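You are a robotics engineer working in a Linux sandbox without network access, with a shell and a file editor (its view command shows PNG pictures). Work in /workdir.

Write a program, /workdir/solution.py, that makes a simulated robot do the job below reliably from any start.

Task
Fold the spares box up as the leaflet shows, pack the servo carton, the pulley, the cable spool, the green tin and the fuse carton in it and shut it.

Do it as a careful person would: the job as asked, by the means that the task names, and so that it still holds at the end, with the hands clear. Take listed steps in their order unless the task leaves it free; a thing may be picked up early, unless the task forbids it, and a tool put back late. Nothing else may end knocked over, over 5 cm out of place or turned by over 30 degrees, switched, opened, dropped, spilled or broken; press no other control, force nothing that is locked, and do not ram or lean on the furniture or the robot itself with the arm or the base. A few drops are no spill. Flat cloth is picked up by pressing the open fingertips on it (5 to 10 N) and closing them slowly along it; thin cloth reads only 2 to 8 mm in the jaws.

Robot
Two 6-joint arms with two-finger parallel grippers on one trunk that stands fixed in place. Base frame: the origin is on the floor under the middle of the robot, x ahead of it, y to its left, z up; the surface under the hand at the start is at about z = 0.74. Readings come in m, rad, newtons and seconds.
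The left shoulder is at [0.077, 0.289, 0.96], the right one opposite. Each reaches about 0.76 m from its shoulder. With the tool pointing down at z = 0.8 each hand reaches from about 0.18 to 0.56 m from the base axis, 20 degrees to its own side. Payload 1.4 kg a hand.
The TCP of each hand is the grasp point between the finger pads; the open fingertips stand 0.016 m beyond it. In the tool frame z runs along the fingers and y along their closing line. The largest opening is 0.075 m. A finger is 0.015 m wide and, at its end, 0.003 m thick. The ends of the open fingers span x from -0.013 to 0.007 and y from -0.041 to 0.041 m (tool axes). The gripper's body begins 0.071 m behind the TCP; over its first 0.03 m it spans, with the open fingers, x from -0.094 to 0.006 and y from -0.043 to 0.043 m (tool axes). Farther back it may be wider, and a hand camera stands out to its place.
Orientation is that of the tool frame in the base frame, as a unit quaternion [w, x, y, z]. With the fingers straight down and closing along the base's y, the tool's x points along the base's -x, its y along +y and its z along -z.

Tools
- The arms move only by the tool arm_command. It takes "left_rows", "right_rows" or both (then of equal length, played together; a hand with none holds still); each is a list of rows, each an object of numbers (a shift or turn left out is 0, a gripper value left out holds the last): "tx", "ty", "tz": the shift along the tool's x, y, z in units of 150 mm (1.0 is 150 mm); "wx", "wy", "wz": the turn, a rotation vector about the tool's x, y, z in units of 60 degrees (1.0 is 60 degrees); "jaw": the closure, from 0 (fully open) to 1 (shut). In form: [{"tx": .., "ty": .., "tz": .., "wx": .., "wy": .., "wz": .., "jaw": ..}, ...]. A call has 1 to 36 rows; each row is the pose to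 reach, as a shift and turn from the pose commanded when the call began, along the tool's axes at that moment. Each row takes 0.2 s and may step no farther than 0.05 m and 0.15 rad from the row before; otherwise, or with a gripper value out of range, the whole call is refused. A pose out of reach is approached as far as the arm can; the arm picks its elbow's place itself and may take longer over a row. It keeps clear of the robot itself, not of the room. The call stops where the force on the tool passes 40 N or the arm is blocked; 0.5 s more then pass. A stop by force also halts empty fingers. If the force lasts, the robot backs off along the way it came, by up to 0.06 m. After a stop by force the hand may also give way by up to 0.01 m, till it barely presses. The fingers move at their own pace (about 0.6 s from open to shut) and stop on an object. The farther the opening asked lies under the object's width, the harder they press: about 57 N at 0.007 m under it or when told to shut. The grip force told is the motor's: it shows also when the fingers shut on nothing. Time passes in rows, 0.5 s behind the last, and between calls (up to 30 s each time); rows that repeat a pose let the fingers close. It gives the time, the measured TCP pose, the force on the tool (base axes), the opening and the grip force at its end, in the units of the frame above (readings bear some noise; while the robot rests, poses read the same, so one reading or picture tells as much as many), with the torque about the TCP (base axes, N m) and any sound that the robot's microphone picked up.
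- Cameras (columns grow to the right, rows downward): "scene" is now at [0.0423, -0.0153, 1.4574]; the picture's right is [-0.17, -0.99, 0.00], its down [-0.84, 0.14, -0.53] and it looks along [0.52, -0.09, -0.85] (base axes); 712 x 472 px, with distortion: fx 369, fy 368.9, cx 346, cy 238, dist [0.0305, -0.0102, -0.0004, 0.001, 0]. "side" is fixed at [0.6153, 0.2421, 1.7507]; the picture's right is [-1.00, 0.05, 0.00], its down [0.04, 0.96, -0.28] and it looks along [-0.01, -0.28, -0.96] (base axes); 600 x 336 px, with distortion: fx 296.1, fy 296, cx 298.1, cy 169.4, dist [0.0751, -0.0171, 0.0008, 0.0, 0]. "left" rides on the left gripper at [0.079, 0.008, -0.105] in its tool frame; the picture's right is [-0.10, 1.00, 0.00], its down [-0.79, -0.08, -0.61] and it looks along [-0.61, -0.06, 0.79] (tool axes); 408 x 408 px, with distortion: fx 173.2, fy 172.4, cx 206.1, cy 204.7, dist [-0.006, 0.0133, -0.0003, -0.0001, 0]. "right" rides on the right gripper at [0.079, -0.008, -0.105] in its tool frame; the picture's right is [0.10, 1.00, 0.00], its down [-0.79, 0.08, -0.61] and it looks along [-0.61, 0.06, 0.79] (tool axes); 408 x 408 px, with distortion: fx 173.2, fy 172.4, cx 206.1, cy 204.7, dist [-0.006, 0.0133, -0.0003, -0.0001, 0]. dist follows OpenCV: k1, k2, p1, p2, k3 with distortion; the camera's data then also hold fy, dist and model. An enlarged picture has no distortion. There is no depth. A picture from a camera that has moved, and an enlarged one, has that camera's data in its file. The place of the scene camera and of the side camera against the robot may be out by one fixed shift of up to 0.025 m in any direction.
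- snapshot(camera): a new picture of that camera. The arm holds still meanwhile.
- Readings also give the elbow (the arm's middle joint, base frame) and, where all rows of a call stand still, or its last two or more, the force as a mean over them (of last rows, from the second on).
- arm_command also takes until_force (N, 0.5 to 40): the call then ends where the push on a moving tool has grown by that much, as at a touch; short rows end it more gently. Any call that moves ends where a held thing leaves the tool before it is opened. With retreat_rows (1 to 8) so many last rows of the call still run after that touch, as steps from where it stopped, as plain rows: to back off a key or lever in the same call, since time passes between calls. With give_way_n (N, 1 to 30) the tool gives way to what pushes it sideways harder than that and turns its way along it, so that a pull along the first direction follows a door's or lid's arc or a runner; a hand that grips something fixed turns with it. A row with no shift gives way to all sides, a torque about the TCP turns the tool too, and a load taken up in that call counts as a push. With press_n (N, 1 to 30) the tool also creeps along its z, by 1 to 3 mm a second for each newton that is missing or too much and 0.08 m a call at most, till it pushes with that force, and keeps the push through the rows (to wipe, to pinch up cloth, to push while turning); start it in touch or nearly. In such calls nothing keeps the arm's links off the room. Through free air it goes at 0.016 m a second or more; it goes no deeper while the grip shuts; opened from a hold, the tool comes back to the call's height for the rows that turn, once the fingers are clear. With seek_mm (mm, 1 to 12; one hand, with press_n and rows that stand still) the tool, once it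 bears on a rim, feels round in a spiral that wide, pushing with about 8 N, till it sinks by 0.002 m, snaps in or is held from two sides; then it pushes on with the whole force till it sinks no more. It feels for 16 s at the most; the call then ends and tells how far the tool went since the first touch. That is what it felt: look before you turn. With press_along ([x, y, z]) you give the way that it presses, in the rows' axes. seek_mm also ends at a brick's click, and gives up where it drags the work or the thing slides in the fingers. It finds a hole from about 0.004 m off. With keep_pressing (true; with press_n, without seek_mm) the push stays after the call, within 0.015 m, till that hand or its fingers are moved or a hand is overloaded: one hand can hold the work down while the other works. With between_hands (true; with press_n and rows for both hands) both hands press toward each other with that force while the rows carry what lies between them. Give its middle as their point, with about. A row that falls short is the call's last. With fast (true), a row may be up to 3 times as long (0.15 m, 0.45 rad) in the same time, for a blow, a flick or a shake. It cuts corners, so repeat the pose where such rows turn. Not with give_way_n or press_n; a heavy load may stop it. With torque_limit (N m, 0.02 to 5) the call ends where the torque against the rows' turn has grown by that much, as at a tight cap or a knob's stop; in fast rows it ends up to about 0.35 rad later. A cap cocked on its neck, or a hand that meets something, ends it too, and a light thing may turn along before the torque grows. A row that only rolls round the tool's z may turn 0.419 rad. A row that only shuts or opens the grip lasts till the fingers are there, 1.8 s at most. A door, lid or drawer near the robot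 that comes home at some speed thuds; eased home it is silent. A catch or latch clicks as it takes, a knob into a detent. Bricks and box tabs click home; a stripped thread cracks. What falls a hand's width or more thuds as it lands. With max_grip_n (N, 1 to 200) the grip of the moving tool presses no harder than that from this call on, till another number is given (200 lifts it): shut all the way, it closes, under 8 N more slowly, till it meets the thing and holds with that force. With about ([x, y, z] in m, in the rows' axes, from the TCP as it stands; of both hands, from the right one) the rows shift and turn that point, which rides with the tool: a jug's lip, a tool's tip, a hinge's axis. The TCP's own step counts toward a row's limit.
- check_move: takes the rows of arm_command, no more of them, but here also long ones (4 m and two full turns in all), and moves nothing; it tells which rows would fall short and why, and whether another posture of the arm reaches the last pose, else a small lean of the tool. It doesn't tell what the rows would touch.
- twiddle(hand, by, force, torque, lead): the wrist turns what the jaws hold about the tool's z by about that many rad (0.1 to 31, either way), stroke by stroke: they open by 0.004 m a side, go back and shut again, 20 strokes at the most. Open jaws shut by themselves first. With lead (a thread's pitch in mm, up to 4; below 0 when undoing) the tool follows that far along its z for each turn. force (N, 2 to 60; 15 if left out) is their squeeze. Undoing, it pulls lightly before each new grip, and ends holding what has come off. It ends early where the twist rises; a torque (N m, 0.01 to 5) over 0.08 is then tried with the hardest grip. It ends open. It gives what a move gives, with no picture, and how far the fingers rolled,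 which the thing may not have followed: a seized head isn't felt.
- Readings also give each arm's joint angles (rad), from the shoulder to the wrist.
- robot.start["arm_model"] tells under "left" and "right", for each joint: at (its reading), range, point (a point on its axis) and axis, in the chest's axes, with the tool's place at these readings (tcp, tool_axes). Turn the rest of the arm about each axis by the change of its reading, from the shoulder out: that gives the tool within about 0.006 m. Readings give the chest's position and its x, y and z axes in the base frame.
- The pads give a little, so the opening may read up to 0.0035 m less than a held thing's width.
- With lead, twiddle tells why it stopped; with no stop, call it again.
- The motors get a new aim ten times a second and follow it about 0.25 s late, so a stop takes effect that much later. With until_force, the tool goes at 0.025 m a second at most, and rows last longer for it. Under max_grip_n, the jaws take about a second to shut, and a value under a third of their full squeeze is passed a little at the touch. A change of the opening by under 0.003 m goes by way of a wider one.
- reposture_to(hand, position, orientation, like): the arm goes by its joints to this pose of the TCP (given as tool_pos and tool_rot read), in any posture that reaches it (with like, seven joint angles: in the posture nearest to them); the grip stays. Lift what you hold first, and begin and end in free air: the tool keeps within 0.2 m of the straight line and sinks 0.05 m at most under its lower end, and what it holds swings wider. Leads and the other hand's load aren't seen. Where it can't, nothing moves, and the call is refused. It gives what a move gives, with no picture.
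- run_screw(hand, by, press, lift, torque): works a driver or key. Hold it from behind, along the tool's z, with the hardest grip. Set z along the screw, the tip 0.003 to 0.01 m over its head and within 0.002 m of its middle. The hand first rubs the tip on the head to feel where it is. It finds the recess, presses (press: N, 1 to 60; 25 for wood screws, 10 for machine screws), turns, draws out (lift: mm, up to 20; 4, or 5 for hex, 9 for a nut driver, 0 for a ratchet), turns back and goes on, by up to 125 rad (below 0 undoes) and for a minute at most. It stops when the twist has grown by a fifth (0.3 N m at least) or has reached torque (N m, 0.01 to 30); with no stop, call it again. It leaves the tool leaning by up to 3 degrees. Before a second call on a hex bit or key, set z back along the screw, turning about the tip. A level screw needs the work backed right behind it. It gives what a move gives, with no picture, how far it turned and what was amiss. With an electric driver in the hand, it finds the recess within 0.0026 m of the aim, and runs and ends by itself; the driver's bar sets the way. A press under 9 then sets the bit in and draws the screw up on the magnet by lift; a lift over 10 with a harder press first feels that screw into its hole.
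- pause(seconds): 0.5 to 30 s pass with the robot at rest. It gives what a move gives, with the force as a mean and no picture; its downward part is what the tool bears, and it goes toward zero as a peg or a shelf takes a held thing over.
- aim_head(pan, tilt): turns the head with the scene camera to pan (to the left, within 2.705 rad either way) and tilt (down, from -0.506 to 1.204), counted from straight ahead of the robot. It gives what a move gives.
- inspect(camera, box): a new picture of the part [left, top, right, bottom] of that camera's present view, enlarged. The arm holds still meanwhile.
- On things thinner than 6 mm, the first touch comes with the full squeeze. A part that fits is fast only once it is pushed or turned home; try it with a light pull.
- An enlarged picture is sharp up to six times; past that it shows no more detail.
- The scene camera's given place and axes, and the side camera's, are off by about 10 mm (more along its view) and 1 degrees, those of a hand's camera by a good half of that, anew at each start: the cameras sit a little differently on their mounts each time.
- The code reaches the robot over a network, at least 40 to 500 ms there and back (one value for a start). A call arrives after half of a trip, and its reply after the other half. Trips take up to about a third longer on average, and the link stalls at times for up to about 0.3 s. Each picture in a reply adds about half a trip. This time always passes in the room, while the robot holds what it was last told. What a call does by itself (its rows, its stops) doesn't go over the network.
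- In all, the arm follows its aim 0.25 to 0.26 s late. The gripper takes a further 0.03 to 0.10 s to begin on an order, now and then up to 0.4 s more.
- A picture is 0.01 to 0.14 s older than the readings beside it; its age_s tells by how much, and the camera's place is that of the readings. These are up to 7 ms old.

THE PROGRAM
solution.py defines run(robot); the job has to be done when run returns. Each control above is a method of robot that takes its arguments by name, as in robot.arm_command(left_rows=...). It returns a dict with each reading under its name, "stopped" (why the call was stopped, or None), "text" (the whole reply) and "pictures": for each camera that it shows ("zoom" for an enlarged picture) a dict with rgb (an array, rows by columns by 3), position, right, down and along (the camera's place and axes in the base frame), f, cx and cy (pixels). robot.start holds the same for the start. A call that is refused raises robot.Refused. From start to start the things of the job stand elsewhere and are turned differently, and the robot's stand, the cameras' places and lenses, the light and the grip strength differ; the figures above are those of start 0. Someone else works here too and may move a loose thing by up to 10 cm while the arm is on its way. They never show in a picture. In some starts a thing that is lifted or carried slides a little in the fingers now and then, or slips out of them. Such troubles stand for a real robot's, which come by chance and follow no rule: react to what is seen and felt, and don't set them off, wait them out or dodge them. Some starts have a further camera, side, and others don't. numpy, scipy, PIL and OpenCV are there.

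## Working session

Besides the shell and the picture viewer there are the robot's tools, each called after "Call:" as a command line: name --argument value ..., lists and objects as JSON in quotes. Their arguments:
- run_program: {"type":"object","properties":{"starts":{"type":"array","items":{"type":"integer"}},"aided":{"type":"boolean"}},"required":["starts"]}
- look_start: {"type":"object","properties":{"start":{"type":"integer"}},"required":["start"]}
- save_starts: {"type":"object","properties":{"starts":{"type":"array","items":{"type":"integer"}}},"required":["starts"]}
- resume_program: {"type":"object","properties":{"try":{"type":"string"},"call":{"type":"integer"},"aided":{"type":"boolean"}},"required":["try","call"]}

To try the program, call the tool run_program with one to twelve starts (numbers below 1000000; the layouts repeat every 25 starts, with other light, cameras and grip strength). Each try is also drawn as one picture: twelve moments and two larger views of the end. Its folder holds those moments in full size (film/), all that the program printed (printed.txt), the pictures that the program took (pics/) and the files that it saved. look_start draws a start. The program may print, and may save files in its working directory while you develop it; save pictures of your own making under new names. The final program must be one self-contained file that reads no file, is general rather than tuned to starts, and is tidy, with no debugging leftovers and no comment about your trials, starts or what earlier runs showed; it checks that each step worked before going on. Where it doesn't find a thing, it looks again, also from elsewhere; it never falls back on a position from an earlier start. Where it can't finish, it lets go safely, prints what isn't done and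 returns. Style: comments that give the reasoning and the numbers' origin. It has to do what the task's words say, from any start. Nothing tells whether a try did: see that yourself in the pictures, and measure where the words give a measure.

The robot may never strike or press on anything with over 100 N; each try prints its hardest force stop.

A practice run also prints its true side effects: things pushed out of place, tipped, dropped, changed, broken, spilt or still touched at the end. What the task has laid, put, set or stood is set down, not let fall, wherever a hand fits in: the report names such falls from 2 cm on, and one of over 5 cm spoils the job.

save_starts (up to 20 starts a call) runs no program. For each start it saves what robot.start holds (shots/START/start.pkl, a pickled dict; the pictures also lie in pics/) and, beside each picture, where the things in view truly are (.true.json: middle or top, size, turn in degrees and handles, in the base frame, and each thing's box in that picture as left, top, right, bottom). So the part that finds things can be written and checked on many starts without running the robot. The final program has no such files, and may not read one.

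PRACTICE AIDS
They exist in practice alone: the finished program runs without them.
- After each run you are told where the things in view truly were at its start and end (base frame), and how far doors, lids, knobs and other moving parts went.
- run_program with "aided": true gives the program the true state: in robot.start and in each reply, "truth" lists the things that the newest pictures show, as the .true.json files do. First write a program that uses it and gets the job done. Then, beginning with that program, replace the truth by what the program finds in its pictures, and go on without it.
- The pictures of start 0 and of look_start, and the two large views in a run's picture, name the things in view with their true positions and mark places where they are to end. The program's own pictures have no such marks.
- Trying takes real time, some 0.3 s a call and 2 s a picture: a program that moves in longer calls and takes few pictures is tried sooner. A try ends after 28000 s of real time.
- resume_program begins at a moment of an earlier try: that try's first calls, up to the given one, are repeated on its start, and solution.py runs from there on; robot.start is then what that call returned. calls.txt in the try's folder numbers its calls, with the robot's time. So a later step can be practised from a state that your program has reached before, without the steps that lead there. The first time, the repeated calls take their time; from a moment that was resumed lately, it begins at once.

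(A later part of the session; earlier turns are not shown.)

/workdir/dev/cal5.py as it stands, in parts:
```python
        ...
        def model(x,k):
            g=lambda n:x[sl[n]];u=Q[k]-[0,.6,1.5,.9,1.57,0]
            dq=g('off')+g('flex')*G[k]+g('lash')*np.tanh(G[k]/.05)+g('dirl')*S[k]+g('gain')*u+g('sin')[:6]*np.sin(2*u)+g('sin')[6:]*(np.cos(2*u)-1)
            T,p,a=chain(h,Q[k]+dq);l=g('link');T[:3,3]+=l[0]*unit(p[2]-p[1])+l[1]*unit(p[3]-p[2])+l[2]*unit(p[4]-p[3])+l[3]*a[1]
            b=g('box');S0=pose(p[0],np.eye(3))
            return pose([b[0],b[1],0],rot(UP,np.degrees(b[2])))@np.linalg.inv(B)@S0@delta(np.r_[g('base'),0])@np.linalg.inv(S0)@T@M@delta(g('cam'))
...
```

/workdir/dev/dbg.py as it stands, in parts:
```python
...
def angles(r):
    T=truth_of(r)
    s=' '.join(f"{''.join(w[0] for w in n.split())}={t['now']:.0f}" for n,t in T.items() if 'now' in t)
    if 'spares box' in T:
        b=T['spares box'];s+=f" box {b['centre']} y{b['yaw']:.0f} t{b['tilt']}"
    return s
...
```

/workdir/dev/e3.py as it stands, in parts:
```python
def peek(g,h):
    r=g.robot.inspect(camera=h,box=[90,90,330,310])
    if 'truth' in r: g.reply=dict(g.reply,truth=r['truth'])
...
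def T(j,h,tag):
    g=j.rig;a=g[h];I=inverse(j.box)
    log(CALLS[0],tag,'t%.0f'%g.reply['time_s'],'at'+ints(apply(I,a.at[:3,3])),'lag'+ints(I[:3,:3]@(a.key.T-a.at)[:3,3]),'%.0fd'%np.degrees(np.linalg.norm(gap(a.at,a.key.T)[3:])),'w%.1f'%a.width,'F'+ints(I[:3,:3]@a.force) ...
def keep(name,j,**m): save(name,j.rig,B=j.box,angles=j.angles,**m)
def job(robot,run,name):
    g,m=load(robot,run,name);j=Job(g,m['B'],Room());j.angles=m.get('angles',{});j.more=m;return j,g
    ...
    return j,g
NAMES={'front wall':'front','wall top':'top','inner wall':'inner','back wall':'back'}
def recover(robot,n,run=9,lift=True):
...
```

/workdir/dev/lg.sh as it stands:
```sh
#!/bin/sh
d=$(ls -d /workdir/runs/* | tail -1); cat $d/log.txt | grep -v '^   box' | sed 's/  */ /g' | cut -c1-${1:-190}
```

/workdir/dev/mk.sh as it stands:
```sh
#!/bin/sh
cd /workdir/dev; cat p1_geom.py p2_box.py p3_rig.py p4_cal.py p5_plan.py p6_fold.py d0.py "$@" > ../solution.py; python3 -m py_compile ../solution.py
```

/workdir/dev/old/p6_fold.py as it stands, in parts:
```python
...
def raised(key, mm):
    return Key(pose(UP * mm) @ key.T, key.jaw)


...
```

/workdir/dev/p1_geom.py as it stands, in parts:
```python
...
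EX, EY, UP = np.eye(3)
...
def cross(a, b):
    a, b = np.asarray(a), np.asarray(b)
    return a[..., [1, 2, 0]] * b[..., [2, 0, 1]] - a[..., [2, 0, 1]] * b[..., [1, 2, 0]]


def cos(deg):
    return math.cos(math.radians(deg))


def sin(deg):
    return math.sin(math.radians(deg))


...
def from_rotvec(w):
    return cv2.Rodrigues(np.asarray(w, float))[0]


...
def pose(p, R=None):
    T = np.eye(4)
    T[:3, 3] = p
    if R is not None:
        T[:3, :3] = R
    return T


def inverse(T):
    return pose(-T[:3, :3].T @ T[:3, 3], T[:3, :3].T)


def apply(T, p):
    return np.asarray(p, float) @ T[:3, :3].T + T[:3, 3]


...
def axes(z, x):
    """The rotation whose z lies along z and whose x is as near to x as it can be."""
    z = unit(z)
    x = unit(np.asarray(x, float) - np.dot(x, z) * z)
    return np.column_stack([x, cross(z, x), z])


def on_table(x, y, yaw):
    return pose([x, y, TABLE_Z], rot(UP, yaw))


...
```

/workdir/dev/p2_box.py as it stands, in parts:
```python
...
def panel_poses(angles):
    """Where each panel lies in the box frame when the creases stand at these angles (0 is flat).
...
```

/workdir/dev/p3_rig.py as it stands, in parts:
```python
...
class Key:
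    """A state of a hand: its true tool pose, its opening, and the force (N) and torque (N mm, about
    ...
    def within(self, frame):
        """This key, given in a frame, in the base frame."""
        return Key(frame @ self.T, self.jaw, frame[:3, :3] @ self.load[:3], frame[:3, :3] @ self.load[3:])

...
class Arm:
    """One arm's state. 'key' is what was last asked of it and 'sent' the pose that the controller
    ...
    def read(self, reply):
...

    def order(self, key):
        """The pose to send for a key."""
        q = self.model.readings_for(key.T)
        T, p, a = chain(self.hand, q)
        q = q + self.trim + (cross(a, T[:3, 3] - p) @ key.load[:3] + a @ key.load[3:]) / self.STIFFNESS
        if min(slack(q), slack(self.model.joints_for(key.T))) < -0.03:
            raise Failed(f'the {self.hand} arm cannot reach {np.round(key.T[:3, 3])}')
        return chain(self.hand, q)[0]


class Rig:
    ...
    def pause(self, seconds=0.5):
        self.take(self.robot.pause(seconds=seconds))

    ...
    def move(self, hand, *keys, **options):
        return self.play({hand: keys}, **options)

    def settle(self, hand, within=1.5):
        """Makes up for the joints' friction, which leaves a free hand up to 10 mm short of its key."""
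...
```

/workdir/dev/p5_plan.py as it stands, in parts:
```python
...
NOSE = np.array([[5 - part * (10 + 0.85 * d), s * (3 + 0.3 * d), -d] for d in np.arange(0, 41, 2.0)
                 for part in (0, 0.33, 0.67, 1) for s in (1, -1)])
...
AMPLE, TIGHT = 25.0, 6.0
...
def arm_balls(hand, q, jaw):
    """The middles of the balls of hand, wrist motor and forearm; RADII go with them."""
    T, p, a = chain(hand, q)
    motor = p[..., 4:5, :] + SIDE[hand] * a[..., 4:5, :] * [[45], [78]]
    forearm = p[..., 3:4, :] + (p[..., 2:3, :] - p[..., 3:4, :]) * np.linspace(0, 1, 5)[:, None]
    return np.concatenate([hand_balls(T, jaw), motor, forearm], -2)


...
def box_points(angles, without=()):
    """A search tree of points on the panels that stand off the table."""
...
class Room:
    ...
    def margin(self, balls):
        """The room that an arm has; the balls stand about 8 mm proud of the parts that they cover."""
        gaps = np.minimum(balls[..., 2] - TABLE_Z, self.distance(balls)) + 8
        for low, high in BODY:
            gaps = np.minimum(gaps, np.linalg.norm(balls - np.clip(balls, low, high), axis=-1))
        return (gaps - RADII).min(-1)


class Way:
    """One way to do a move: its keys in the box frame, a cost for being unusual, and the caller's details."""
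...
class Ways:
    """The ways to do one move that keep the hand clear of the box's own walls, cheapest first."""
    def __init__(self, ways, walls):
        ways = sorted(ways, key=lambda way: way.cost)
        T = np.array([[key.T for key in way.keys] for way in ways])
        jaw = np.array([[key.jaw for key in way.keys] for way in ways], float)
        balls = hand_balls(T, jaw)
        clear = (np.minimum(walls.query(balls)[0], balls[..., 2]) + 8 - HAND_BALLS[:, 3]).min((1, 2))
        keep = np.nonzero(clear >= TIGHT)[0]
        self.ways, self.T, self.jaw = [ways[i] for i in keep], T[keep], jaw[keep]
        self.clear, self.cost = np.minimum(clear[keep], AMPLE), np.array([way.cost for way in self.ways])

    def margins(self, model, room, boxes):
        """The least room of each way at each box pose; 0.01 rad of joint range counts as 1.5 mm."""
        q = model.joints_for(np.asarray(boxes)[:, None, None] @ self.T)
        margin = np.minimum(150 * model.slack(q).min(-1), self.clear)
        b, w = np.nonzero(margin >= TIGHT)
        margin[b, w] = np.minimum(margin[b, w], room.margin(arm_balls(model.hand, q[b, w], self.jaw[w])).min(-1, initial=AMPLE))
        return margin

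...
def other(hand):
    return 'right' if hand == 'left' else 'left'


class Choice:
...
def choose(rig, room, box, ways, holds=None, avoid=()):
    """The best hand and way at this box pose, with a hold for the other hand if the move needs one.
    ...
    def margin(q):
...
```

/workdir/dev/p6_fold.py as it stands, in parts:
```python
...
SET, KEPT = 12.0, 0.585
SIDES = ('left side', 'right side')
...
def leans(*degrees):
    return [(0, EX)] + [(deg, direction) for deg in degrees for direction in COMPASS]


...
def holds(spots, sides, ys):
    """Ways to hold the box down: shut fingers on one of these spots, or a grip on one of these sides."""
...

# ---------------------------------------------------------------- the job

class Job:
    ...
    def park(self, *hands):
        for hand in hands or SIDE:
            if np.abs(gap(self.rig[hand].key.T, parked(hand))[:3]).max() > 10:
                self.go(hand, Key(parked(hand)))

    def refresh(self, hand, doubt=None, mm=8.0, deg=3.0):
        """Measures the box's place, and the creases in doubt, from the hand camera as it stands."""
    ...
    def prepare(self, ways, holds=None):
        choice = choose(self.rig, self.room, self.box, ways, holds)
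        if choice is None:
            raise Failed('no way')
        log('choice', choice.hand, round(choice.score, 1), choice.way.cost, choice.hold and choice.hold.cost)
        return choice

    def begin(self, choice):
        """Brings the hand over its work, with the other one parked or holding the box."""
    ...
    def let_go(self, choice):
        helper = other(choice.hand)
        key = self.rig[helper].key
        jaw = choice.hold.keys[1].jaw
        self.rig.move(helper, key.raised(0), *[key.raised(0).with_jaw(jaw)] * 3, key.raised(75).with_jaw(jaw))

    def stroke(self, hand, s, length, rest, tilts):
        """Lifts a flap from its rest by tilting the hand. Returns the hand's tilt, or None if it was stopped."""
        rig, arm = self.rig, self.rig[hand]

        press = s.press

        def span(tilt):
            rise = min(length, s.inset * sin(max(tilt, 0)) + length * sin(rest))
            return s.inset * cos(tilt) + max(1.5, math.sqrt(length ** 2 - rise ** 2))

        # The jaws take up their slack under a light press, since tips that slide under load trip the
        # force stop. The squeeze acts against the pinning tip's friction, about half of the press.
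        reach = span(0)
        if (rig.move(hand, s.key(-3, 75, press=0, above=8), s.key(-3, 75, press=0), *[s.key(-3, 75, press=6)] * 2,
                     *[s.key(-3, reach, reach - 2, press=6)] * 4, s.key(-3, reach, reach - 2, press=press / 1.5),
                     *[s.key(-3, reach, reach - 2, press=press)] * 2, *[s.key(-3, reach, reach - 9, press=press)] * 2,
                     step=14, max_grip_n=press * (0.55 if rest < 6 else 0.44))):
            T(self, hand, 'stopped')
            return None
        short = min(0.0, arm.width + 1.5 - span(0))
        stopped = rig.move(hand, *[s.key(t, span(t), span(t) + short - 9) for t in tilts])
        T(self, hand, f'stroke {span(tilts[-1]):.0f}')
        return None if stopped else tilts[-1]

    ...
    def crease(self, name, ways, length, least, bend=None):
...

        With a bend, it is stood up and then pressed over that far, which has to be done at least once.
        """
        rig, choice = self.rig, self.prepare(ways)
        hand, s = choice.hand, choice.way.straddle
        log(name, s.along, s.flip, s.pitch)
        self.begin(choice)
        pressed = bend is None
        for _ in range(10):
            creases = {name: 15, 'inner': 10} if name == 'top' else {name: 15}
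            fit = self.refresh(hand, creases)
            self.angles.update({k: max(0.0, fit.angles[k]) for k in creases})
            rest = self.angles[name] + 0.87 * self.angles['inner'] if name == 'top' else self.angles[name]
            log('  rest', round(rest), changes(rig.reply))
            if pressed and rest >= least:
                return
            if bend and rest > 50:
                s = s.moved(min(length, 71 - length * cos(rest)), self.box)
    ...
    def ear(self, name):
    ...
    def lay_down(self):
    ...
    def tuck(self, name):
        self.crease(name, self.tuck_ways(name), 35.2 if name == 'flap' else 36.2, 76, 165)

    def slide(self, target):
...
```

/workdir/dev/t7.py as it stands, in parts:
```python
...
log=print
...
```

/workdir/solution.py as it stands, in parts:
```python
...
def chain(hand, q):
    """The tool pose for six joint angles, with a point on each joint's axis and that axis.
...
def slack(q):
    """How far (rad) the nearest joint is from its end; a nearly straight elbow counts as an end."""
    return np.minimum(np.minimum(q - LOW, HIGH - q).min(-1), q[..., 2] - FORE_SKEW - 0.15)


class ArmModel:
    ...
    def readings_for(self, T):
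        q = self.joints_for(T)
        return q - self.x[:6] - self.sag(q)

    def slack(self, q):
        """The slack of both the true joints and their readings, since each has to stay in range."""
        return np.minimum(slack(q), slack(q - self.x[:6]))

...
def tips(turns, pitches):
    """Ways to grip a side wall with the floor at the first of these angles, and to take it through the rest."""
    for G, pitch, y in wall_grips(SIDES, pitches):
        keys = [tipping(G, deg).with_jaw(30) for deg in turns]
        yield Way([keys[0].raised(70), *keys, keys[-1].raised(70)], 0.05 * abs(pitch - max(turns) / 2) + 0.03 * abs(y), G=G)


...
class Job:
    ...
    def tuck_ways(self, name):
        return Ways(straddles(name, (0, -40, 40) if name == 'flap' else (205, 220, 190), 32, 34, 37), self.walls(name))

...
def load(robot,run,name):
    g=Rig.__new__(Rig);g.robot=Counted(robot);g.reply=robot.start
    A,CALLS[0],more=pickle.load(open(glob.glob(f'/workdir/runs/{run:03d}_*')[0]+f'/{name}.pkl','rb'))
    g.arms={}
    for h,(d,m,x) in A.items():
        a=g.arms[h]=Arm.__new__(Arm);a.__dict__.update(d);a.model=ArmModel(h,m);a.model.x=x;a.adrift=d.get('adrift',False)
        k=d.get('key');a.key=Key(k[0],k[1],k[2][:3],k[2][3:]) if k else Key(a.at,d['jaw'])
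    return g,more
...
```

```bash
cd /workdir/dev; ./lg.sh 200 | grep -v ' fit'
```

```text
recovered [437. 1.] -91.0 {'top': 89.1, 'left front ear': 89.6, 'inner': 90.0, 'front': 89.3, 'left side': 89.1, 'left back ear': 77.0, 'right side': 89.1, 'right back ear': 74.8}
{'top': 89.1, 'left front ear': 89.6, 'inner': 90.0, 'front': 89.3, 'left side': 89.1, 'left back ear': 77.0, 'right side': 89.1, 'right back ear': 74.8}
choice left 12.5 7.3482904926370445 1.08
left back ear (-20, 25)
370 bent t869 at(-95 46 23) lag(4 -2 2) 1d w0.1 F(2 4 -0) lbe=163 ls=89 iw=90 rs=89 fw=89 wt=89 rbe=75 box (439 4 741 -91 0) 
373 held t884 at(-91 42 24) lag(0 2 1) 0d w0.1 F(0 0 -0) lbe=160 
375 left t885 at(-69 57 84) lag(-5 2 1) 1d w0.1 F(-0 0 1) lbe=95 
choice right 12.6 7.348290492637046 1.08
right back ear (-20, 25)
382 bent t909 at(94 45 22) lag(-3 -0 3) 1d w0.0 F(-1 3 0) rbe=167 
385 held t924 at(92 43 25) lag(-1 1 -0) 0d w0.0 F(-0 1 -0) rbe=163 
387 left t926 at(69 57 84) lag(3 1 1) 1d w0.0 F(-2 2 -0) rbe=96 
saved ears after call 388
choice left 25.0 0.0 None
397 slid t946 at(-112 -3 86) lag(-0 2 4) 1d w30.0 F(1 -0 -1) lfe=90 box (389 36 742 -129 0) 
saved slid0 after call 397
choice right 24.1 0.8999999999999999 None
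403 tipped 36 t960 at(111 48 47) lag(0 2 -3) 0d w1.9 F(-0 -1 3) bw=30 l=5 box (402 26 790 -129 35) 
404 tipped 72 t962 at(111 77 53) lag(0 3 -2) 0d w1.9 F(0 -2 5) bw=72 l=0 box (432 2 814 -129 72) 
406 tipped 36 t977 at(110 48 44) lag(1 2 -0) 1d w1.9 F(-0 0 4) bw=37 box (403 25 787 -129 37) 
408 left t980 at(112 48 111) lag(-1 1 3) 1d w30.4 F(1 -0 0) bw=33 box (401 27 783 -129 33) 
saved back after call 408
choice left 24.1 0.8999999999999999 None
417 slid t998 at(-109 -3 142) lag(1 2 4) 1d w29.9 F(-0 -1 -1) rfe=90 box (290 -67 783 -135 33) 
saved slid after call 417
choice right 22.5 0.0 None
left wing 205 1 0
 rest 0 
423 stroke 66 t1017 at(-102 208 10) lag(-4 -3 4) 2d w55.2 F(-1 1 19) 
 rest 0 
429 stroke 66 t1032 at(-103 208 10) lag(-3 -3 4) 1d w55.2 F(-2 1 19) box (291 -65 782 -134 32) 
 rest 0 
435 stroke 66 t1046 at(-103 208 11) lag(-3 -3 3) 1d w57.4 F(-1 0 19) 
 rest 0 
441 stroke 66 t1061 at(-105 208 11) lag(-1 -3 3) 1d w61.3 F(0 -1 19) llw=38 
 rest 12 llw=14
447 stroke 55 t1072 at(-100 206 13) lag(2 -1 5) 1d w48.0 F(-3 2 17) llw=66 bw=31 box (292 -63 781 -134 31) 
 rest 30 llw=30 box (289 -64 780 -135 31)
453 stroke 34 t1087 at(-93 205 13) lag(8 -0 -0) 2d w47.5 F(-2 -2 17) llw=82 
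 rest 55 llw=55 box (287 -65 780 -138 30)
460 over 165 t1117 at(-69 203 3) lag(-12 2 3) 3d w18.6 F(-0 -0 22) llw=171 
 rest 105 llw=102
choice right 23.3 0.0 None
right wing 205 -1 0
 rest 0 
469 stroke 65 t1133 at(109 206 14) lag(-3 -1 -0) 0d w59.4 F(-1 1 19) rlw=36 
 rest 12 rlw=12
475 stroke 56 t1147 at(103 205 18) lag(-5 -0 0) 1d w53.4 F(2 -0 18) rlw=61 box (287 -67 781 -138 31) 
 rest 24 rlw=27
481 stroke 46 t1162 at(97 205 17) lag(-5 0 -1) 2d w46.0 F(3 1 14) rlw=86 
483 held t1170 at(95 205 13) lag(-10 -0 1) 2d w27.0 F(2 -0 18) rlw=108 
 rest 59 rlw=62 box (288 -65 780 -137 30)
489 over 165 t1194 at(84 207 7) lag(-3 -2 -1) 1d w18.8 F(-0 0 20) rlw=158 
 rest 96 rlw=95
choice right 21.2 2.0 None
flap 40 -1 0
 rest 0 
497 stroke 65 t1214 at(37 261 12) lag(3 2 2) 1d w55.2 F(-2 2 19) box (289 -67 780 -137 30) 
 rest 0 
503 stroke 65 t1229 at(38 261 12) lag(2 2 2) 1d w56.1 F(1 -1 19) lf=2 
 rest 2 
509 stroke 65 t1243 at(37 262 13) lag(3 0 1) 1d w61.3 F(-1 1 18) lf=38 
 rest 11 lf=13
515 stroke 55 t1258 at(37 258 18) lag(3 -3 1) 1d w54.6 F(-1 1 18) lf=60 box (290 -69 780 -137 30) 
 rest 18 lf=27
521 stroke 51 t1272 at(37 254 16) lag(3 -2 1) 1d w47.2 F(-1 3 18) lf=78 
 rest 34 lf=38 box (288 -66 779 -137 30)
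527 stroke 35 t1287 at(37 247 15) lag(3 -6 -1) 1d w41.6 F(-0 4 17) lf=102 box (289 -68 779 -137 30) 
529 held t1296 at(37 243 12) lag(3 -3 2) 1d w30.1 F(0 2 17) lf=120 
 rest 68 lf=70
535 over 165 t1319 at(38 243 6) lag(2 -4 -0) 1d w18.3 F(0 -0 19) lf=154 
 rest 98 lf=92 box (288 -67 777 -137 28)
saved tucks after call 538
choice right 24.9 0.10339745835438983 None
545 tipped 0 t1338 at(-116 -2 23) lag(5 2 -3) 1d w2.0 F(-1 0 0) ls=92 box (283 -54 743 -137 1) 
547 left t1340 at(-105 -3 85) lag(-1 1 5) 0d w30.2 F(-0 -0 -1) box (283 -54 741 -137 0) 
saved laid after call 547
```

```bash
cd /workdir/dev
python3 - <<'EOF'
s=open('p6_fold.py').read()
s=s.replace('''# ---------------------------------------------------------------- the job
''','''# The lid's rise (degrees from the table), how far from its far edge it is pushed, and how far the
# fingers stay behind the true arc. Sliding towards the hinge, they hold the box down by friction;
# staying behind, they draw the flap in past the front wall.
SHUT = [(30, 16, 0), (45, 16, 0), (60, 16, 0), (75, 16, 0), (90, 16, 0), (103, 18, 0), (115, 20, 0),
        (128, 25, 0), (140, 30, 2), (152, 35, 5), (162, 38, 8), (170, 38, 8), (176, 38, 4), (180, 38, 0)]
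LET_GO = 6


def lid_angles(rise):
    return {'back': min(rise, 90), 'lid': max(rise - 90, 0)}


def shut_keys(path, x, roll, first, last):
    """Shut fingers push the lid over: with their side on its far edge, later with their tip on its face."""
    keys = []
    for rise, inset, behind in path:
        R = from_rotvec(np.radians(first + (last - first) * (rise - 30) / 150)) @ axes(-UP, [cos(roll), sin(roll), 0])
        L = panel_poses(lid_angles(rise))['lid']
        nose, push = NOSE[NOSE[:, 2] >= -16], L[:3, 2]
        lead = nose @ R.T @ push
        touch = np.average(nose, axis=0, weights=np.exp(lead - lead.max()))
        spot = apply(L, [x, 266.5 - inset - touch[2], 0]) + behind * EY
        force = 2.0 * (push if rise > 90 else -EY / sin(rise)) * min(1, max(0, rise - 25) / 40)
        keys.append(Key(pose(spot - R @ touch, R), 0, force))
    return keys


def shut_ways():
    for x, roll, back, (deg, direction), (deg2, direction2) in itertools.product((0,), range(-180, 180, 30), (0,), leans(15, 30), leans(20)):
        first, last = deg * cross(UP, direction), deg2 * cross(UP, direction2)
        nose = NOSE @ (from_rotvec(np.radians(first)) @ axes(-UP, [cos(roll), sin(roll), 0])).T
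        # At first the lid is nearly level, and a finger that overhangs its edge would only press it down.
        overhang = (nose[:8, 1].min() - nose[NOSE[:, 2] >= -20, 1].min()) / 20
        if overhang < 0.12:
            keys = shut_keys([(20, 16, 12), *SHUT[2::3], SHUT[-1]], x, roll, first, last)
            yield Way([keys[0].raised(70), *keys, keys[-1].raised(60)], 0.1 * deg + 0.1 * deg2, shape=(x, roll, first, last))


# ---------------------------------------------------------------- the job
''')
s+='''
    def shut(self):
        rig = self.rig
        swept = box_points({**self.angles, **lid_angles(SHUT[LET_GO][0])})
        choice = self.prepare(Ways(shut_ways(), box_points({})), Ways(holds([], SIDES, (-35, -15)), swept))
        hand = choice.hand
        log('shut', choice.way.shape)
        self.begin(choice)
        self.refresh(hand, {'back': 8})
        rest = self.angles['back']
        keys = [key.within(self.box) for key in shut_keys([(rest, 16, 14), *SHUT], *choice.way.shape)]
        rig.move(hand, keys[0].raised(0), hold=1)
        rig.settle(hand, 2.5)
        for k, key in enumerate(keys[1:]):
            rig.move(hand, key, step=10, hold=1)
            peek(rig, hand)
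            T(self, hand, f'shut {SHUT[k][0]}')
            if k == LET_GO:
                rig.pause(SET / 2)
                self.let_go(choice)
                self.angles.update(lid_angles(SHUT[k][0]))
                self.park(other(hand))
                peek(rig, hand)
                T(self, hand, 'alone')
        for f in (5, 10):
            rig.move(hand, Key(keys[-1].T, 0, -f * UP), hold=2)
            peek(rig, hand)
            T(self, hand, f'press {f}')
        rig.pause(SET)
        rig.move(hand, keys[-1].raised(0), keys[-1].raised(70), step=8, hold=1)
        for _ in range(3):
            peek(rig, hand)
            T(self, hand, 'left')
            rig.pause(5)
'''
open('p6_fold.py','w').write(s)
s=open('e3.py').read()
s=s.replace("'back wall':'back'}","'back wall':'back','lid flap':'flap','left lid wing':'left wing','right lid wing':'right wing'}")
open('e3.py','w').write(s)
EOF
cat > e2.py <<'EOF'
@guarded
def run(robot):
    j,g=recover(robot,547)
    log(j.angles)
    j.angles={**{'front': 90, 'top': 90, 'inner': 90, 'left side': 89, 'right side': 89, 'left front ear': 90, 'right front ear': 90,'left back ear':94,'right back ear':94,'flap':92,'left wing':100,'right wing':95,'back':30},**j.angles}
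    j.shut()
EOF
./mk.sh e3.py e2.py; cat t7.py | head -30
```

```text
exec(open('/workdir/solution.py').read())
import time
log=print
class R: start={};Refused=Exception
j,g=job(R,25,'sides')
M={}
j.angles={'right side':79,'left side':79}
for name in('right front ear','left front ear','right back ear','left back ear'):
    M[name]=j.ear_ways(name);j.angles[name]=80
M['top']=(Ways(straddles('top', (0, -25, 25, -92, 92), 19, 37), j.walls()),None)
M['roll']=j.roll_ways()
j.angles={k:90 for k in('front','top','inner',*j.angles)}
M['tip']=(Ways(tips((0, 36, 72, 36), (20, 28, 36, 44, 52, 60)), box_points({})),None)
j.angles['floor']=35
for n in('left wing','right wing','flap'):M[n]=(j.tuck_ways(n),None)
M['down']=(Ways(tips((35,0), (0,15,30,45)), box_points({})),None)
print({k:len(v[0].ways) for k,v in M.items()})
for b in eval(__import__('sys').argv[1]):
  o=[]
  for k,v in M.items():
    c=choose(g,j.room,on_table(*b),*v);o.append(''.join(w[0] for w in k.split())+':'+('-' if c is None else f"{c.hand[0]}{c.score:.0f}{'w' if c.hold and c.hold.keys[1].jaw else ''}"))
  print(b,*o)
```

Call:
resume_program --try "042_start16" --call 547 --aided true

```text
start 16: the program ran to its end; ended at 1398 s after 57 calls; force stops 1, the hardest at 40 N; side effects: wash dish1 was pushed out of place; picture: runs/043_start16/film.png
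truly, at the start (base frame, m): spares box middle [0.343, 0.111, 0.741], turned -84.0 degrees; servo carton middle [0.406, 0.399, 0.757], turned 139.0 degrees; spares box inside top [0.345, 0.112, 0.743], turned -84.0 degrees; pulley middle [0.334, 0.469, 0.756], turned 139.0 degrees; cable spool middle [0.473, 0.474, 0.756], turned 139.0 degrees; green tin middle [0.412, 0.559, 0.756], turned 139.0 degrees; fuse carton middle [0.526, 0.551, 0.755], turned 139.0 degrees; spares box right front ear middle [0.257, -0.033, 0.741], turned to -0.0 degrees (shut 90.0, open 0.0); spares box front wall middle [0.244, 0.1, 0.741], turned to -0.0 degrees (shut 90.0, open 0.0); spares box wall top middle [0.219, 0.098, 0.741], turned to -0.0 degrees (shut 90.0, open 0.0); spares box inner wall middle [0.193, 0.095, 0.741], turned to -0.0 degrees (shut 90.0, open 0.0); spares box right side middle [0.358, -0.022, 0.741], turned to 0.0 degrees (shut 90.0, open 0.0); spares tray middle [0.432, 0.503, 0.746], turned 139.0 degrees; spares box left side middle [0.328, 0.245, 0.741], turned to 0.0 degrees (shut 90.0, open 0.0); spares box right back ear middle [0.456, -0.011, 0.741], turned to 0.0 degrees (shut 90.0, open 0.0); spares box back wall middle [0.442, 0.122, 0.741], turned to -0.0 degrees (shut 90.0, open 0.0)
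truly, at the end (base frame, m): spares box middle [0.312, -0.087, 0.741], turned -137.0 degrees; servo carton middle [0.406, 0.399, 0.757], turned 139.0 degrees; spares box inside top [0.313, -0.089, 0.743], turned -137.0 degrees; pulley middle [0.334, 0.469, 0.756], turned 139.0 degrees; cable spool middle [0.473, 0.474, 0.756], turned 139.0 degrees; green tin middle [0.412, 0.559, 0.756], turned 139.0 degrees; fuse carton middle [0.526, 0.551, 0.755], turned 139.0 degrees; spares box wall top middle [0.262, -0.034, 0.787], turned to 88.7 degrees (shut 90.0, open 0.0); spares box inner wall middle [0.265, -0.036, 0.765], turned to 90.4 degrees (shut 90.0, open 0.0); spares box front wall middle [0.26, -0.031, 0.764], turned to 89.3 degrees (shut 90.0, open 0.0); spares box right side middle [0.23, -0.164, 0.764], turned to 89.1 degrees (shut 90.0, open 0.0); spares box left side middle [0.393, -0.012, 0.764], turned to 90.8 degrees (shut 90.0, open 0.0); spares box right back ear middle [0.297, -0.198, 0.764], turned to 95.6 degrees (shut 90.0, open 0.0); spares box back wall middle [0.378, -0.159, 0.751], turned to 24.9 degrees (shut 90.0, open 0.0); spares box left back ear middle [0.424, -0.082, 0.764], turned to 93.2 degrees (shut 90.0, open 0.0); spares box lid middle [0.437, -0.222, 0.787], turned to -2.7 degrees (shut 90.0, open 0.0)
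truly, parts that move: spares box right front ear turns from 90 (shut) to 0 (open) degrees: -0 at the start, -0 to -0 on the way, -0 at the end; spares box front wall turns from 90 (shut) to 0 (open) degrees: -0 at the start, -0 to 89.3 on the way, 89.3 at the end; spares box wall top turns from 90 (shut) to 0 (open) degrees: -0 at the start, -0 to 89.1 on the way, 88.7 at the end; spares box inner wall turns from 90 (shut) to 0 (open) degrees: -0 at the start, -0 to 90.4 on the way, 90.4 at the end; spares box right side turns from 90 (shut) to 0 (open) degrees: 0 at the start, 0 to 89.6 on the way, 89.1 at the end; spares box left side turns from 90 (shut) to 0 (open) degrees: 0 at the start, 0 to 91.3 on the way, 90.8 at the end; spares box right back ear turns from 90 (shut) to 0 (open) degrees: 0 at the start, 0 to 167.7 on the way, 95.6 at the end; spares box back wall turns from 90 (shut) to 0 (open) degrees: -0 at the start, -0.1 to 71.4 on the way, 24.9 at the end
```

```bash
cd /workdir/dev; ./lg.sh 220 | grep -v ' fit'
```

```text
recovered [307. -91.] -137.0 {'left side': 91.1, 'top': 88.7, 'front': 89.3, 'left back ear': 93.2, 'back': 29.3, 'left wing': 9.7, 'right side': 89.1, 'right back ear': 95.7}
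{'left side': 91.1, 'top': 88.7, 'front': 89.3, 'left back ear': 93.2, 'back': 29.3, 'left wing': 9.7, 'right side': 89.1, 'right back ear': 95.7}
choice right 8.4 2.0 2.6799999999999997
shut (0, -90, array([0., 0., 0.]), array([-14.1, 14.1, 0. ]))
562 shut 30 t1328 at(4 240 73) lag(-4 6 7) 2d w0.0 F(-1 1 1) ls=91 l=-3 lbe=93 wt=89 fw=89 llw=10 bw=23 box (312 -87 741 -137 0) 
564 shut 45 t1330 at(4 203 112) lag(-4 13 7) 3d w0.0 F(1 -1 -1) 
566 shut 60 t1332 at(2 162 144) lag(-2 15 6) 3d w0.0 F(-0 1 0) 
568 shut 75 t1334 at(3 117 164) lag(-3 14 5) 3d w0.0 F(-0 1 0) rbe=96 
570 shut 90 t1336 at(3 70 171) lag(-4 12 4) 3d w0.0 F(-1 0 -0) rs=89 
572 shut 103 t1337 at(4 42 165) lag(-4 12 5) 3d w0.0 F(-1 -0 0) 
574 shut 115 t1339 at(5 20 155) lag(-6 10 5) 3d w0.0 F(0 0 1) iw=90 
578 alone t1352 at(5 19 155) lag(-6 10 5) 3d w0.0 F(-2 0 -1) bw=25 
580 shut 128 t1354 at(6 0 135) lag(-8 8 7) 2d w0.0 F(-1 0 -0) 
582 shut 140 t1356 at(6 -11 116) lag(-7 7 5) 2d w0.0 F(0 -0 0) 
584 shut 152 t1357 at(6 -15 93) lag(-8 3 6) 1d w0.0 F(0 0 0) 
586 shut 162 t1358 at(6 -18 76) lag(-8 2 6) 1d w0.0 F(-1 -0 1) 
588 shut 170 t1360 at(6 -24 61) lag(-8 2 6) 1d w0.0 F(0 0 0) 
590 shut 176 t1361 at(7 -31 49) lag(-9 2 7) 2d w0.0 F(1 -0 -0) 
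592 shut 180 t1362 at(6 -35 44) lag(-8 1 5) 1d w0.0 F(0 1 1) 
594 press 5 t1364 at(13 -33 36) lag(-15 -1 12) 3d w0.0 F(0 -0 1) 
596 press 10 t1365 at(28 -29 24) lag(-30 -5 25) 7d w0.0 F(0 -0 -0) 
599 left t1381 at(2 -37 113) lag(-4 2 6) 1d w0.0 F(-1 1 -1) 
601 left t1386 at(2 -37 113) lag(-4 3 6) 1d w0.0 F(-0 0 -0) 
603 left t1392 at(2 -37 113) lag(-4 3 6) 1d w0.0 F(-0 0 -0) 
```

```bash
cd /workdir/dev; python3 - <<'EOF'
s=open('p6_fold.py').read()
old=s[s.index("        reach = span(0)\n"):s.index("        short = min(0.0")]
new='''        reach, dip = span(0), -5.5 if rest < 6 else -3
        if (rig.move(hand, s.key(dip, 75, press=0, above=10), s.key(dip, 75, press=0), *[s.key(dip, 75, press=6)] * 2,
                     *[s.key(dip, reach, reach - 2, press=6)] * 4, s.key(dip, reach, reach - 2, press=press / 1.5),
                     *[s.key(dip, reach, reach - 2, press=press)] * 2, *[s.key(dip, reach, reach - 9, press=press)] * 2,
                     step=14, max_grip_n=press * (0.55 if rest < 6 else 0.44))):
            T(self, hand, 'stopped')
            return None
        if rest < 6:
            log('    engaged', *[np.round(apply(inverse(s.frame) @ arm.at, [0, k * arm.width / 2, 0]), 1) for k in (-1, 1)], round(arm.width, 1), round(reach, 1))
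'''
s=s.replace(old,new).replace("for _ in range(10):\n            creases","for _ in range(14):\n            creases")
open('p6_fold.py','w').write(s)
EOF
cat > e2.py <<'EOF'
@guarded
def run(robot):
    j,g=recover(robot,360)
    j.angles.update({'front': 90, 'top': 90, 'inner': 90, 'left side': 89, 'right side': 89, 'left front ear': 90, 'right front ear': 90,'left back ear':78,'right back ear':78})
    for n in ('left back ear','right back ear'): j.ear(n)
    j.slide(on_table(380,40,-130))
    j.back()
    j.slide(on_table(270,-30,-130))
    for n in ('left wing','right wing','flap'): j.tuck(n)
    j.lay_down()
    keep('laid',j)
    j.shut()
EOF
./mk.sh e3.py e2.py
```

```text
(no output)
```

Call:
resume_program --try "041_start16" --call 360 --aided true

```text
start 16: the program ran to its end; ended at 1000 s after 61 calls; force stops 0; side effects: none; picture: runs/044_start16/film.png
truly, at the start (base frame, m): spares box middle [0.343, 0.111, 0.741], turned -84.0 degrees; servo carton middle [0.406, 0.399, 0.757], turned 139.0 degrees; spares box inside top [0.345, 0.112, 0.743], turned -84.0 degrees; pulley middle [0.334, 0.469, 0.756], turned 139.0 degrees; cable spool middle [0.473, 0.474, 0.756], turned 139.0 degrees; green tin middle [0.412, 0.559, 0.756], turned 139.0 degrees; fuse carton middle [0.526, 0.551, 0.755], turned 139.0 degrees; spares box right front ear middle [0.257, -0.033, 0.741], turned to -0.0 degrees (shut 90.0, open 0.0); spares box front wall middle [0.244, 0.1, 0.741], turned to -0.0 degrees (shut 90.0, open 0.0); spares box wall top middle [0.219, 0.098, 0.741], turned to -0.0 degrees (shut 90.0, open 0.0); spares box inner wall middle [0.193, 0.095, 0.741], turned to -0.0 degrees (shut 90.0, open 0.0); spares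 box right side middle [0.358, -0.022, 0.741], turned to 0.0 degrees (shut 90.0, open 0.0); spares tray middle [0.432, 0.503, 0.746], turned 139.0 degrees; spares box left side middle [0.328, 0.245, 0.741], turned to 0.0 degrees (shut 90.0, open 0.0); spares box right back ear middle [0.456, -0.011, 0.741], turned to 0.0 degrees (shut 90.0, open 0.0); spares box back wall middle [0.442, 0.122, 0.741], turned to -0.0 degrees (shut 90.0, open 0.0)
truly, at the end (base frame, m): spares box middle [0.293, -0.038, 0.783], turned -129.0 degrees; servo carton middle [0.406, 0.399, 0.757], turned 139.0 degrees; spares box inside top [0.295, -0.039, 0.784], turned -129.0 degrees; pulley middle [0.334, 0.469, 0.756], turned 139.0 degrees; cable spool middle [0.473, 0.474, 0.756], turned 139.0 degrees; green tin middle [0.412, 0.559, 0.756], turned 139.0 degrees; fuse carton middle [0.526, 0.551, 0.755], turned 139.0 degrees; spares box left lid wing middle [0.514, -0.058, 0.742], turned to 0.3 degrees (shut 90.0, open 0.0); spares box left back ear middle [0.403, -0.016, 0.763], turned to 95.1 degrees (shut 90.0, open 0.0); spares box lid middle [0.433, -0.152, 0.742], turned to -0.3 degrees (shut 90.0, open 0.0); spares box lid flap middle [0.503, -0.209, 0.742], turned to 0.0 degrees (shut 90.0, open 0.0); spares box back wall middle [0.36, -0.093, 0.742], turned to 33.3 degrees (shut 90.0, open 0.0); spares box left side middle [0.373, 0.041, 0.802], turned to 90.4 degrees (shut 90.0, open 0.0); spares box right back ear middle [0.294, -0.15, 0.763], turned to 94.4 degrees (shut 90.0, open 0.0); spares box right lid wing middle [0.357, -0.25, 0.742], turned to 0.2 degrees (shut 90.0, open 0.0); spares box wall top middle [0.264, -0.014, 0.861], turned to 89.0 degrees (shut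 90.0, open 0.0)
truly, parts that move: spares box right front ear turns from 90 (shut) to 0 (open) degrees: -0 at the start, -0 to 89.6 on the way, 89.6 at the end; spares box front wall turns from 90 (shut) to 0 (open) degrees: -0 at the start, -0 to 89.3 on the way, 89.3 at the end; spares box wall top turns from 90 (shut) to 0 (open) degrees: -0 at the start, -0 to 89.1 on the way, 89 at the end; spares box inner wall turns from 90 (shut) to 0 (open) degrees: -0 at the start, -0 to 90.1 on the way, 90.1 at the end; spares box right side turns from 90 (shut) to 0 (open) degrees: 0 at the start, 0 to 90 on the way, 90 at the end; spares box left side turns from 90 (shut) to 0 (open) degrees: 0 at the start, 0 to 90.4 on the way, 90.4 at the end; spares box right back ear turns from 90 (shut) to 0 (open) degrees: 0 at the start, 0 to 167.4 on the way, 94.4 at the end; spares box back wall turns from 90 (shut) to 0 (open) degrees: -0 at the start, -0.3 to 72.3 on the way, 33.3 at the end
```

```bash
cd /workdir/dev; ./lg.sh 220 | grep -v ' fit' | tail -n +20
```

```text
417 slid t991 at(-110 -4 143) lag(2 1 4) 1d w30.2 F(-0 -0 -1) rfe=90 box (293 -38 783 -129 33) 
choice right 20.6 2.0 None
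left wing 190 1 0
 rest 0 
 2,
 *[s.key(dip, reach, reach - 2, press=6)] * 4, s.key(dip, reach, reach - 2, press=press / 1.5),
 *[s.key(dip, reach, reach - 2, press=press)] * 2, *[s.key(dip, reach, reach - 9, press=press)] * 2,
 step=14, max_grip_n=press * (0.55 if rest < 6 else 0.44))):
 File "solution.py", line 646, in move
 return self.play({hand: keys}, **options)
 File "solution.py", line 614, in play
 ends = {h: (rows[h][-1][0], self[h].order(key)) for h, key in goals.items()}
 File "solution.py", line 572, in order
 raise Failed(f'the {self.hand} arm cannot reach {np.round(key.T[:3, 3])}')
<run_path>.Failed: the right arm cannot reach [495. -61. 749.]
```

```bash
cd /workdir/dev; python3 - <<'EOF'
s=open('p5_plan.py').read()
s=s.replace("""        self.clear, self.cost = np.minimum""","""        self.load = np.array([[key.load for key in way.keys] for way in self.ways])
        self.clear, self.cost = np.minimum""")
s=s.replace("""        margin[b, w] = np.minimum(margin[b, w], room.margin(arm_balls(model.hand, q[b, w], self.jaw[w])).min(-1, initial=AMPLE))
""","""        q, turn = q[b, w], np.swapaxes(np.asarray(boxes)[b, :3, :3], -1, -2)
        loaded = q - model.x[:6] + Arm.spring(model.hand, q, self.load[w, :, :3] @ turn, self.load[w, :, 3:] @ turn)
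        room_left = np.minimum(room.margin(arm_balls(model.hand, q, self.jaw[w])), 150 * slack(loaded) + 6)
        margin[b, w] = np.minimum(margin[b, w], room_left.min(-1, initial=AMPLE))
""")
open('p5_plan.py','w').write(s)
s=open('p3_rig.py').read()
s=s.replace('''    def order(self, key):
        """The pose to send for a key."""
        q = self.model.readings_for(key.T)
        T, p, a = chain(self.hand, q)
        q = q + self.trim + (cross(a, T[:3, 3] - p) @ key.load[:3] + a @ key.load[3:]) / self.STIFFNESS
''','''    @classmethod
    def spring(cls, hand, q, force, torque):
        """How much further the joints have to be sent to bear a load."""
        T, p, a = chain(hand, q)
        return (a * (cross(T[..., None, :3, 3] - p, force[..., None, :]) + torque[..., None, :])).sum(-1) / cls.STIFFNESS

    def order(self, key):
        """The pose to send for a key."""
        q = self.model.readings_for(key.T)
        q = q + self.trim + self.spring(self.hand, q, key.load[:3], key.load[3:])
''')
open('p3_rig.py','w').write(s)
EOF
./mk.sh e3.py e2.py; cat > t11.py <<'EOF'
exec(open('/workdir/solution.py').read())
import time
log=print
class R: start={};Refused=Exception
j,g=job(R,42,'slid')
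M={}
for n in('left wing','right wing','flap'):M[n]=(j.tuck_ways(n),None)
M['down']=(Ways(tips((35,0), (0,15,30,45)), box_points({})),None)
j.angles.update({'floor':0,'flap':92,'left wing':95,'right wing':95})
swept = box_points({**j.angles, **lid_angles(SHUT[LET_GO][0])})
M['shut']=(Ways(shut_ways(), box_points({})), Ways(holds([], SIDES, (-35, -15)), swept))
print({k:len(v[0].ways) for k,v in M.items()})
for b in eval(__import__('sys').argv[1]):
  o=[]
  for k,v in M.items():
    c=choose(g,j.room,on_table(*b),*v);o.append(''.join(w[0] for w in k.split())+':'+('-' if c is None else f"{c.hand[0]}{c.score:.0f}{'w' if c.hold and c.hold.keys[1].jaw else ''}"))
  print(b,*o)
EOF
python3 t11.py "[(281,-29,-129),(278,-58,-135),(260,-30,-135),(260,0,-130),(260,0,-145),(260,0,-100),(300,0,-90)]"
```

```text
{'left wing': 30, 'right wing': 30, 'flap': 30, 'down': 48, 'shut': 423}
(281, -29, -129) lw:r20 rw:r23 f:r23 d:l24 s:r8w
(278, -58, -135) lw:r22 rw:r23 f:r23 d:r25 s:r8w
(260, -30, -135) lw:r23 rw:r23 f:r23 d:r25 s:r8w
(260, 0, -130) lw:r23 rw:r23 f:r23 d:r25 s:-
(260, 0, -145) lw:r23 rw:r24 f:r23 d:r25 s:r8w
(260, 0, -100) lw:l10 rw:r17 f:r19 d:l6 s:-
(300, 0, -90) lw:l7 rw:r7 f:- d:l19 s:-
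```

```bash
cd /workdir/dev; sed -i 's/on_table(270,-30,-130)/on_table(262,-35,-135)/' e2.py; ./mk.sh e3.py e2.py
```

```text
(no output)
```

Call:
resume_program --try "041_start16" --call 360 --aided true

```text
start 16: the program ran to its end; ended at 1006 s after 60 calls; force stops 0; side effects: none; picture: runs/045_start16/film.png
truly, at the start (base frame, m): spares box middle [0.343, 0.111, 0.741], turned -84.0 degrees; servo carton middle [0.406, 0.399, 0.757], turned 139.0 degrees; spares box inside top [0.345, 0.112, 0.743], turned -84.0 degrees; pulley middle [0.334, 0.469, 0.756], turned 139.0 degrees; cable spool middle [0.473, 0.474, 0.756], turned 139.0 degrees; green tin middle [0.412, 0.559, 0.756], turned 139.0 degrees; fuse carton middle [0.526, 0.551, 0.755], turned 139.0 degrees; spares box right front ear middle [0.257, -0.033, 0.741], turned to -0.0 degrees (shut 90.0, open 0.0); spares box front wall middle [0.244, 0.1, 0.741], turned to -0.0 degrees (shut 90.0, open 0.0); spares box wall top middle [0.219, 0.098, 0.741], turned to -0.0 degrees (shut 90.0, open 0.0); spares box inner wall middle [0.193, 0.095, 0.741], turned to -0.0 degrees (shut 90.0, open 0.0); spares box right side middle [0.358, -0.022, 0.741], turned to 0.0 degrees (shut 90.0, open 0.0); spares tray middle [0.432, 0.503, 0.746], turned 139.0 degrees; spares box left side middle [0.328, 0.245, 0.741], turned to 0.0 degrees (shut 90.0, open 0.0); spares box right back ear middle [0.456, -0.011, 0.741], turned to 0.0 degrees (shut 90.0, open 0.0); spares box back wall middle [0.442, 0.122, 0.741], turned to -0.0 degrees (shut 90.0, open 0.0)
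truly, at the end (base frame, m): spares box middle [0.274, -0.037, 0.741], turned -135.0 degrees; servo carton middle [0.406, 0.399, 0.757], turned 139.0 degrees; spares box inside top [0.275, -0.038, 0.743], turned -135.0 degrees; pulley middle [0.334, 0.469, 0.756], turned 139.0 degrees; cable spool middle [0.473, 0.474, 0.756], turned 139.0 degrees; green tin middle [0.412, 0.559, 0.756], turned 139.0 degrees; fuse carton middle [0.526, 0.551, 0.755], turned 139.0 degrees; spares box left lid wing middle [0.491, -0.078, 0.794], turned to 0.3 degrees (shut 90.0, open 0.0); spares box lid middle [0.402, -0.165, 0.793], turned to -0.1 degrees (shut 90.0, open 0.0); spares box lid flap middle [0.459, -0.221, 0.832], turned to 0.0 degrees (shut 90.0, open 0.0); spares box left back ear middle [0.384, -0.025, 0.764], turned to 95.6 degrees (shut 90.0, open 0.0); spares box back wall middle [0.342, -0.105, 0.752], turned to 26.2 degrees (shut 90.0, open 0.0); spares box left side middle [0.352, 0.042, 0.764], turned to 90.0 degrees (shut 90.0, open 0.0); spares box right lid wing middle [0.316, -0.254, 0.794], turned to 0.1 degrees (shut 90.0, open 0.0); spares box right back ear middle [0.263, -0.148, 0.764], turned to 94.5 degrees (shut 90.0, open 0.0); yellow duster middle [0.557, -0.351, 0.756]
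truly, parts that move: spares box right front ear turns from 90 (shut) to 0 (open) degrees: -0 at the start, -0 to 89.6 on the way, 89.6 at the end; spares box front wall turns from 90 (shut) to 0 (open) degrees: -0 at the start, -0 to 89.3 on the way, 89.3 at the end; spares box wall top turns from 90 (shut) to 0 (open) degrees: -0 at the start, -0 to 89.1 on the way, 89 at the end; spares box inner wall turns from 90 (shut) to 0 (open) degrees: -0 at the start, -0 to 90.1 on the way, 90.1 at the end; spares box right side turns from 90 (shut) to 0 (open) degrees: 0 at the start, 0 to 89.9 on the way, 89.9 at the end; spares box left side turns from 90 (shut) to 0 (open) degrees: 0 at the start, 0 to 90 on the way, 90 at the end; spares box right back ear turns from 90 (shut) to 0 (open) degrees: 0 at the start, 0 to 167.6 on the way, 94.5 at the end; spares box back wall turns from 90 (shut) to 0 (open) degrees: -0 at the start, -0.2 to 58.1 on the way, 26.2 at the end
```

```bash
cd /workdir/dev; ./lg.sh 220 | grep -v ' fit' | tail -n +20
```

```text
417 slid t996 at(-112 -1 88) lag(0 1 4) 1d w30.2 F(-1 1 -1) rfe=90 box (274 -37 741 -135 0) 
choice right 22.9 0.0 None
left wing 205 -1 0
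Traceback (most recent call last):
 File "solution.py", line 1647, in run
 try: f(robot)
 File "solution.py", line 1659, in run
 for n in ('left wing','right wing','flap'): j.tuck(n)
 File "solution.py", line 1494, in tuck
 self.crease(name, self.tuck_ways(name), 35.2 if name == 'flap' else 36.2, 76, 165)
 File "solution.py", line 1324, in crease
AttributeError: 'NoneType' object has no attribute 'angles'
```

```bash
cd /workdir/dev; ./lg.sh 220 | head -34 | tail -22; cat ../runs/044*/log.txt | grep -v '^   box' | sed 's/  */ /g' | cut -c1-200 | head -30 | tail -14
```

```text
384 held t922 at(92 44 24) lag(-1 1 1) 0d w0.0 F(-1 1 -0) rbe=162 
 fit right 316 0.92 ls89(2) lbe96(1) rs89(1) rbe79(12)
386 left t923 at(70 57 85) lag(4 2 0) 1d w0.0 F(-0 -1 -0) rbe=96 
choice left 25.0 0.0 None
 fit left 675 0.9 t94(3) f89(1) ls88(0) rs89(1) rbe94(1)
 fit left 658 0.83 t94(2) f90(1) ls88(0) rs89(1) rbe94(1)
396 slid t943 at(-111 0 86) lag(-1 1 4) 1d w30.3 F(-0 0 -0) lfe=90 iw=90 box (388 39 742 -129 0) 
choice right 24.1 0.8999999999999999 None
 fit right 423 0.84 ls91(1) lbe94(1) rs89(2)
403 tipped 36 t958 at(113 50 43) lag(-2 -0 1) 0d w2.1 F(1 -1 3) bw=16 l=6 box (401 26 774 -129 21) 
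404 tipped 72 t960 at(113 78 55) lag(-2 1 -4) 0d w2.1 F(0 -2 5) bw=58 l=0 box (426 7 807 -130 58) 
406 tipped 36 t975 at(112 49 40) lag(-1 0 4) 1d w2.1 F(1 -1 3) bw=26 box (403 26 771 -130 23) 
 fit right 498 0.71 t95(3) f95(1) ls101(1) lbe86(1) rs84(1) rfe92(1) f1(1)
408 left t978 at(114 44 108) lag(-1 -0 6) 1d w29.9 F(1 0 -0) box (398 30 741 -130 0) 
choice left 25.0 0.0 None
 fit left 446 0.62 t90(3) f92(1) ls86(1) rs96(1) rbe88(1) f1(1)
 fit left 417 0.6 t94(3) f88(1) ls74(1) rs103(1) rbe83(2) f1(1)
417 slid t996 at(-112 -1 88) lag(0 1 4) 1d w30.2 F(-1 1 -1) rfe=90 box (274 -37 741 -135 0) 
choice right 22.9 0.0 None
left wing 205 -1 0
 fit right 218 0.35 lw45(1)
Traceback (most recent call last):
396 slid t938 at(-110 -1 85) lag(-0 1 5) 1d w30.2 F(-2 1 -0) lfe=90 iw=90 box (390 38 742 -129 0) 
choice right 24.1 0.8999999999999999 None
 fit right 411 0.84 ls91(1) lbe94(1) rs94(4)
403 tipped 36 t953 at(112 49 44) lag(-1 1 -0) 0d w1.9 F(-1 -1 3) bw=31 l=5 box (402 26 790 -129 36) 
404 tipped 72 t955 at(113 76 50) lag(-1 3 1) 1d w1.9 F(-0 -3 5) bw=72 l=0 box (432 1 815 -129 72) 
406 tipped 36 t970 at(112 50 42) lag(-1 -0 2) 1d w1.9 F(-2 -0 2) bw=37 box (404 25 788 -130 37) 
 fit right 634 0.9 ls93(1) lbe88(3) rs89(1) f35(0)
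408 left t973 at(111 50 107) lag(-1 -1 7) 1d w30.0 F(1 -0 0) bw=33 box (402 26 784 -130 33) 
choice left 22.2 0.8999999999999999 None
 fit left 635 0.87 ls90(1) rs93(1) rbe85(4) f34(0)
 fit left 533 0.88 ls90(1) rs90(1) rbe86(5) f33(0)
417 slid t991 at(-110 -4 143) lag(2 1 4) 1d w30.2 F(-0 -0 -1) rfe=90 box (293 -38 783 -129 33) 
```

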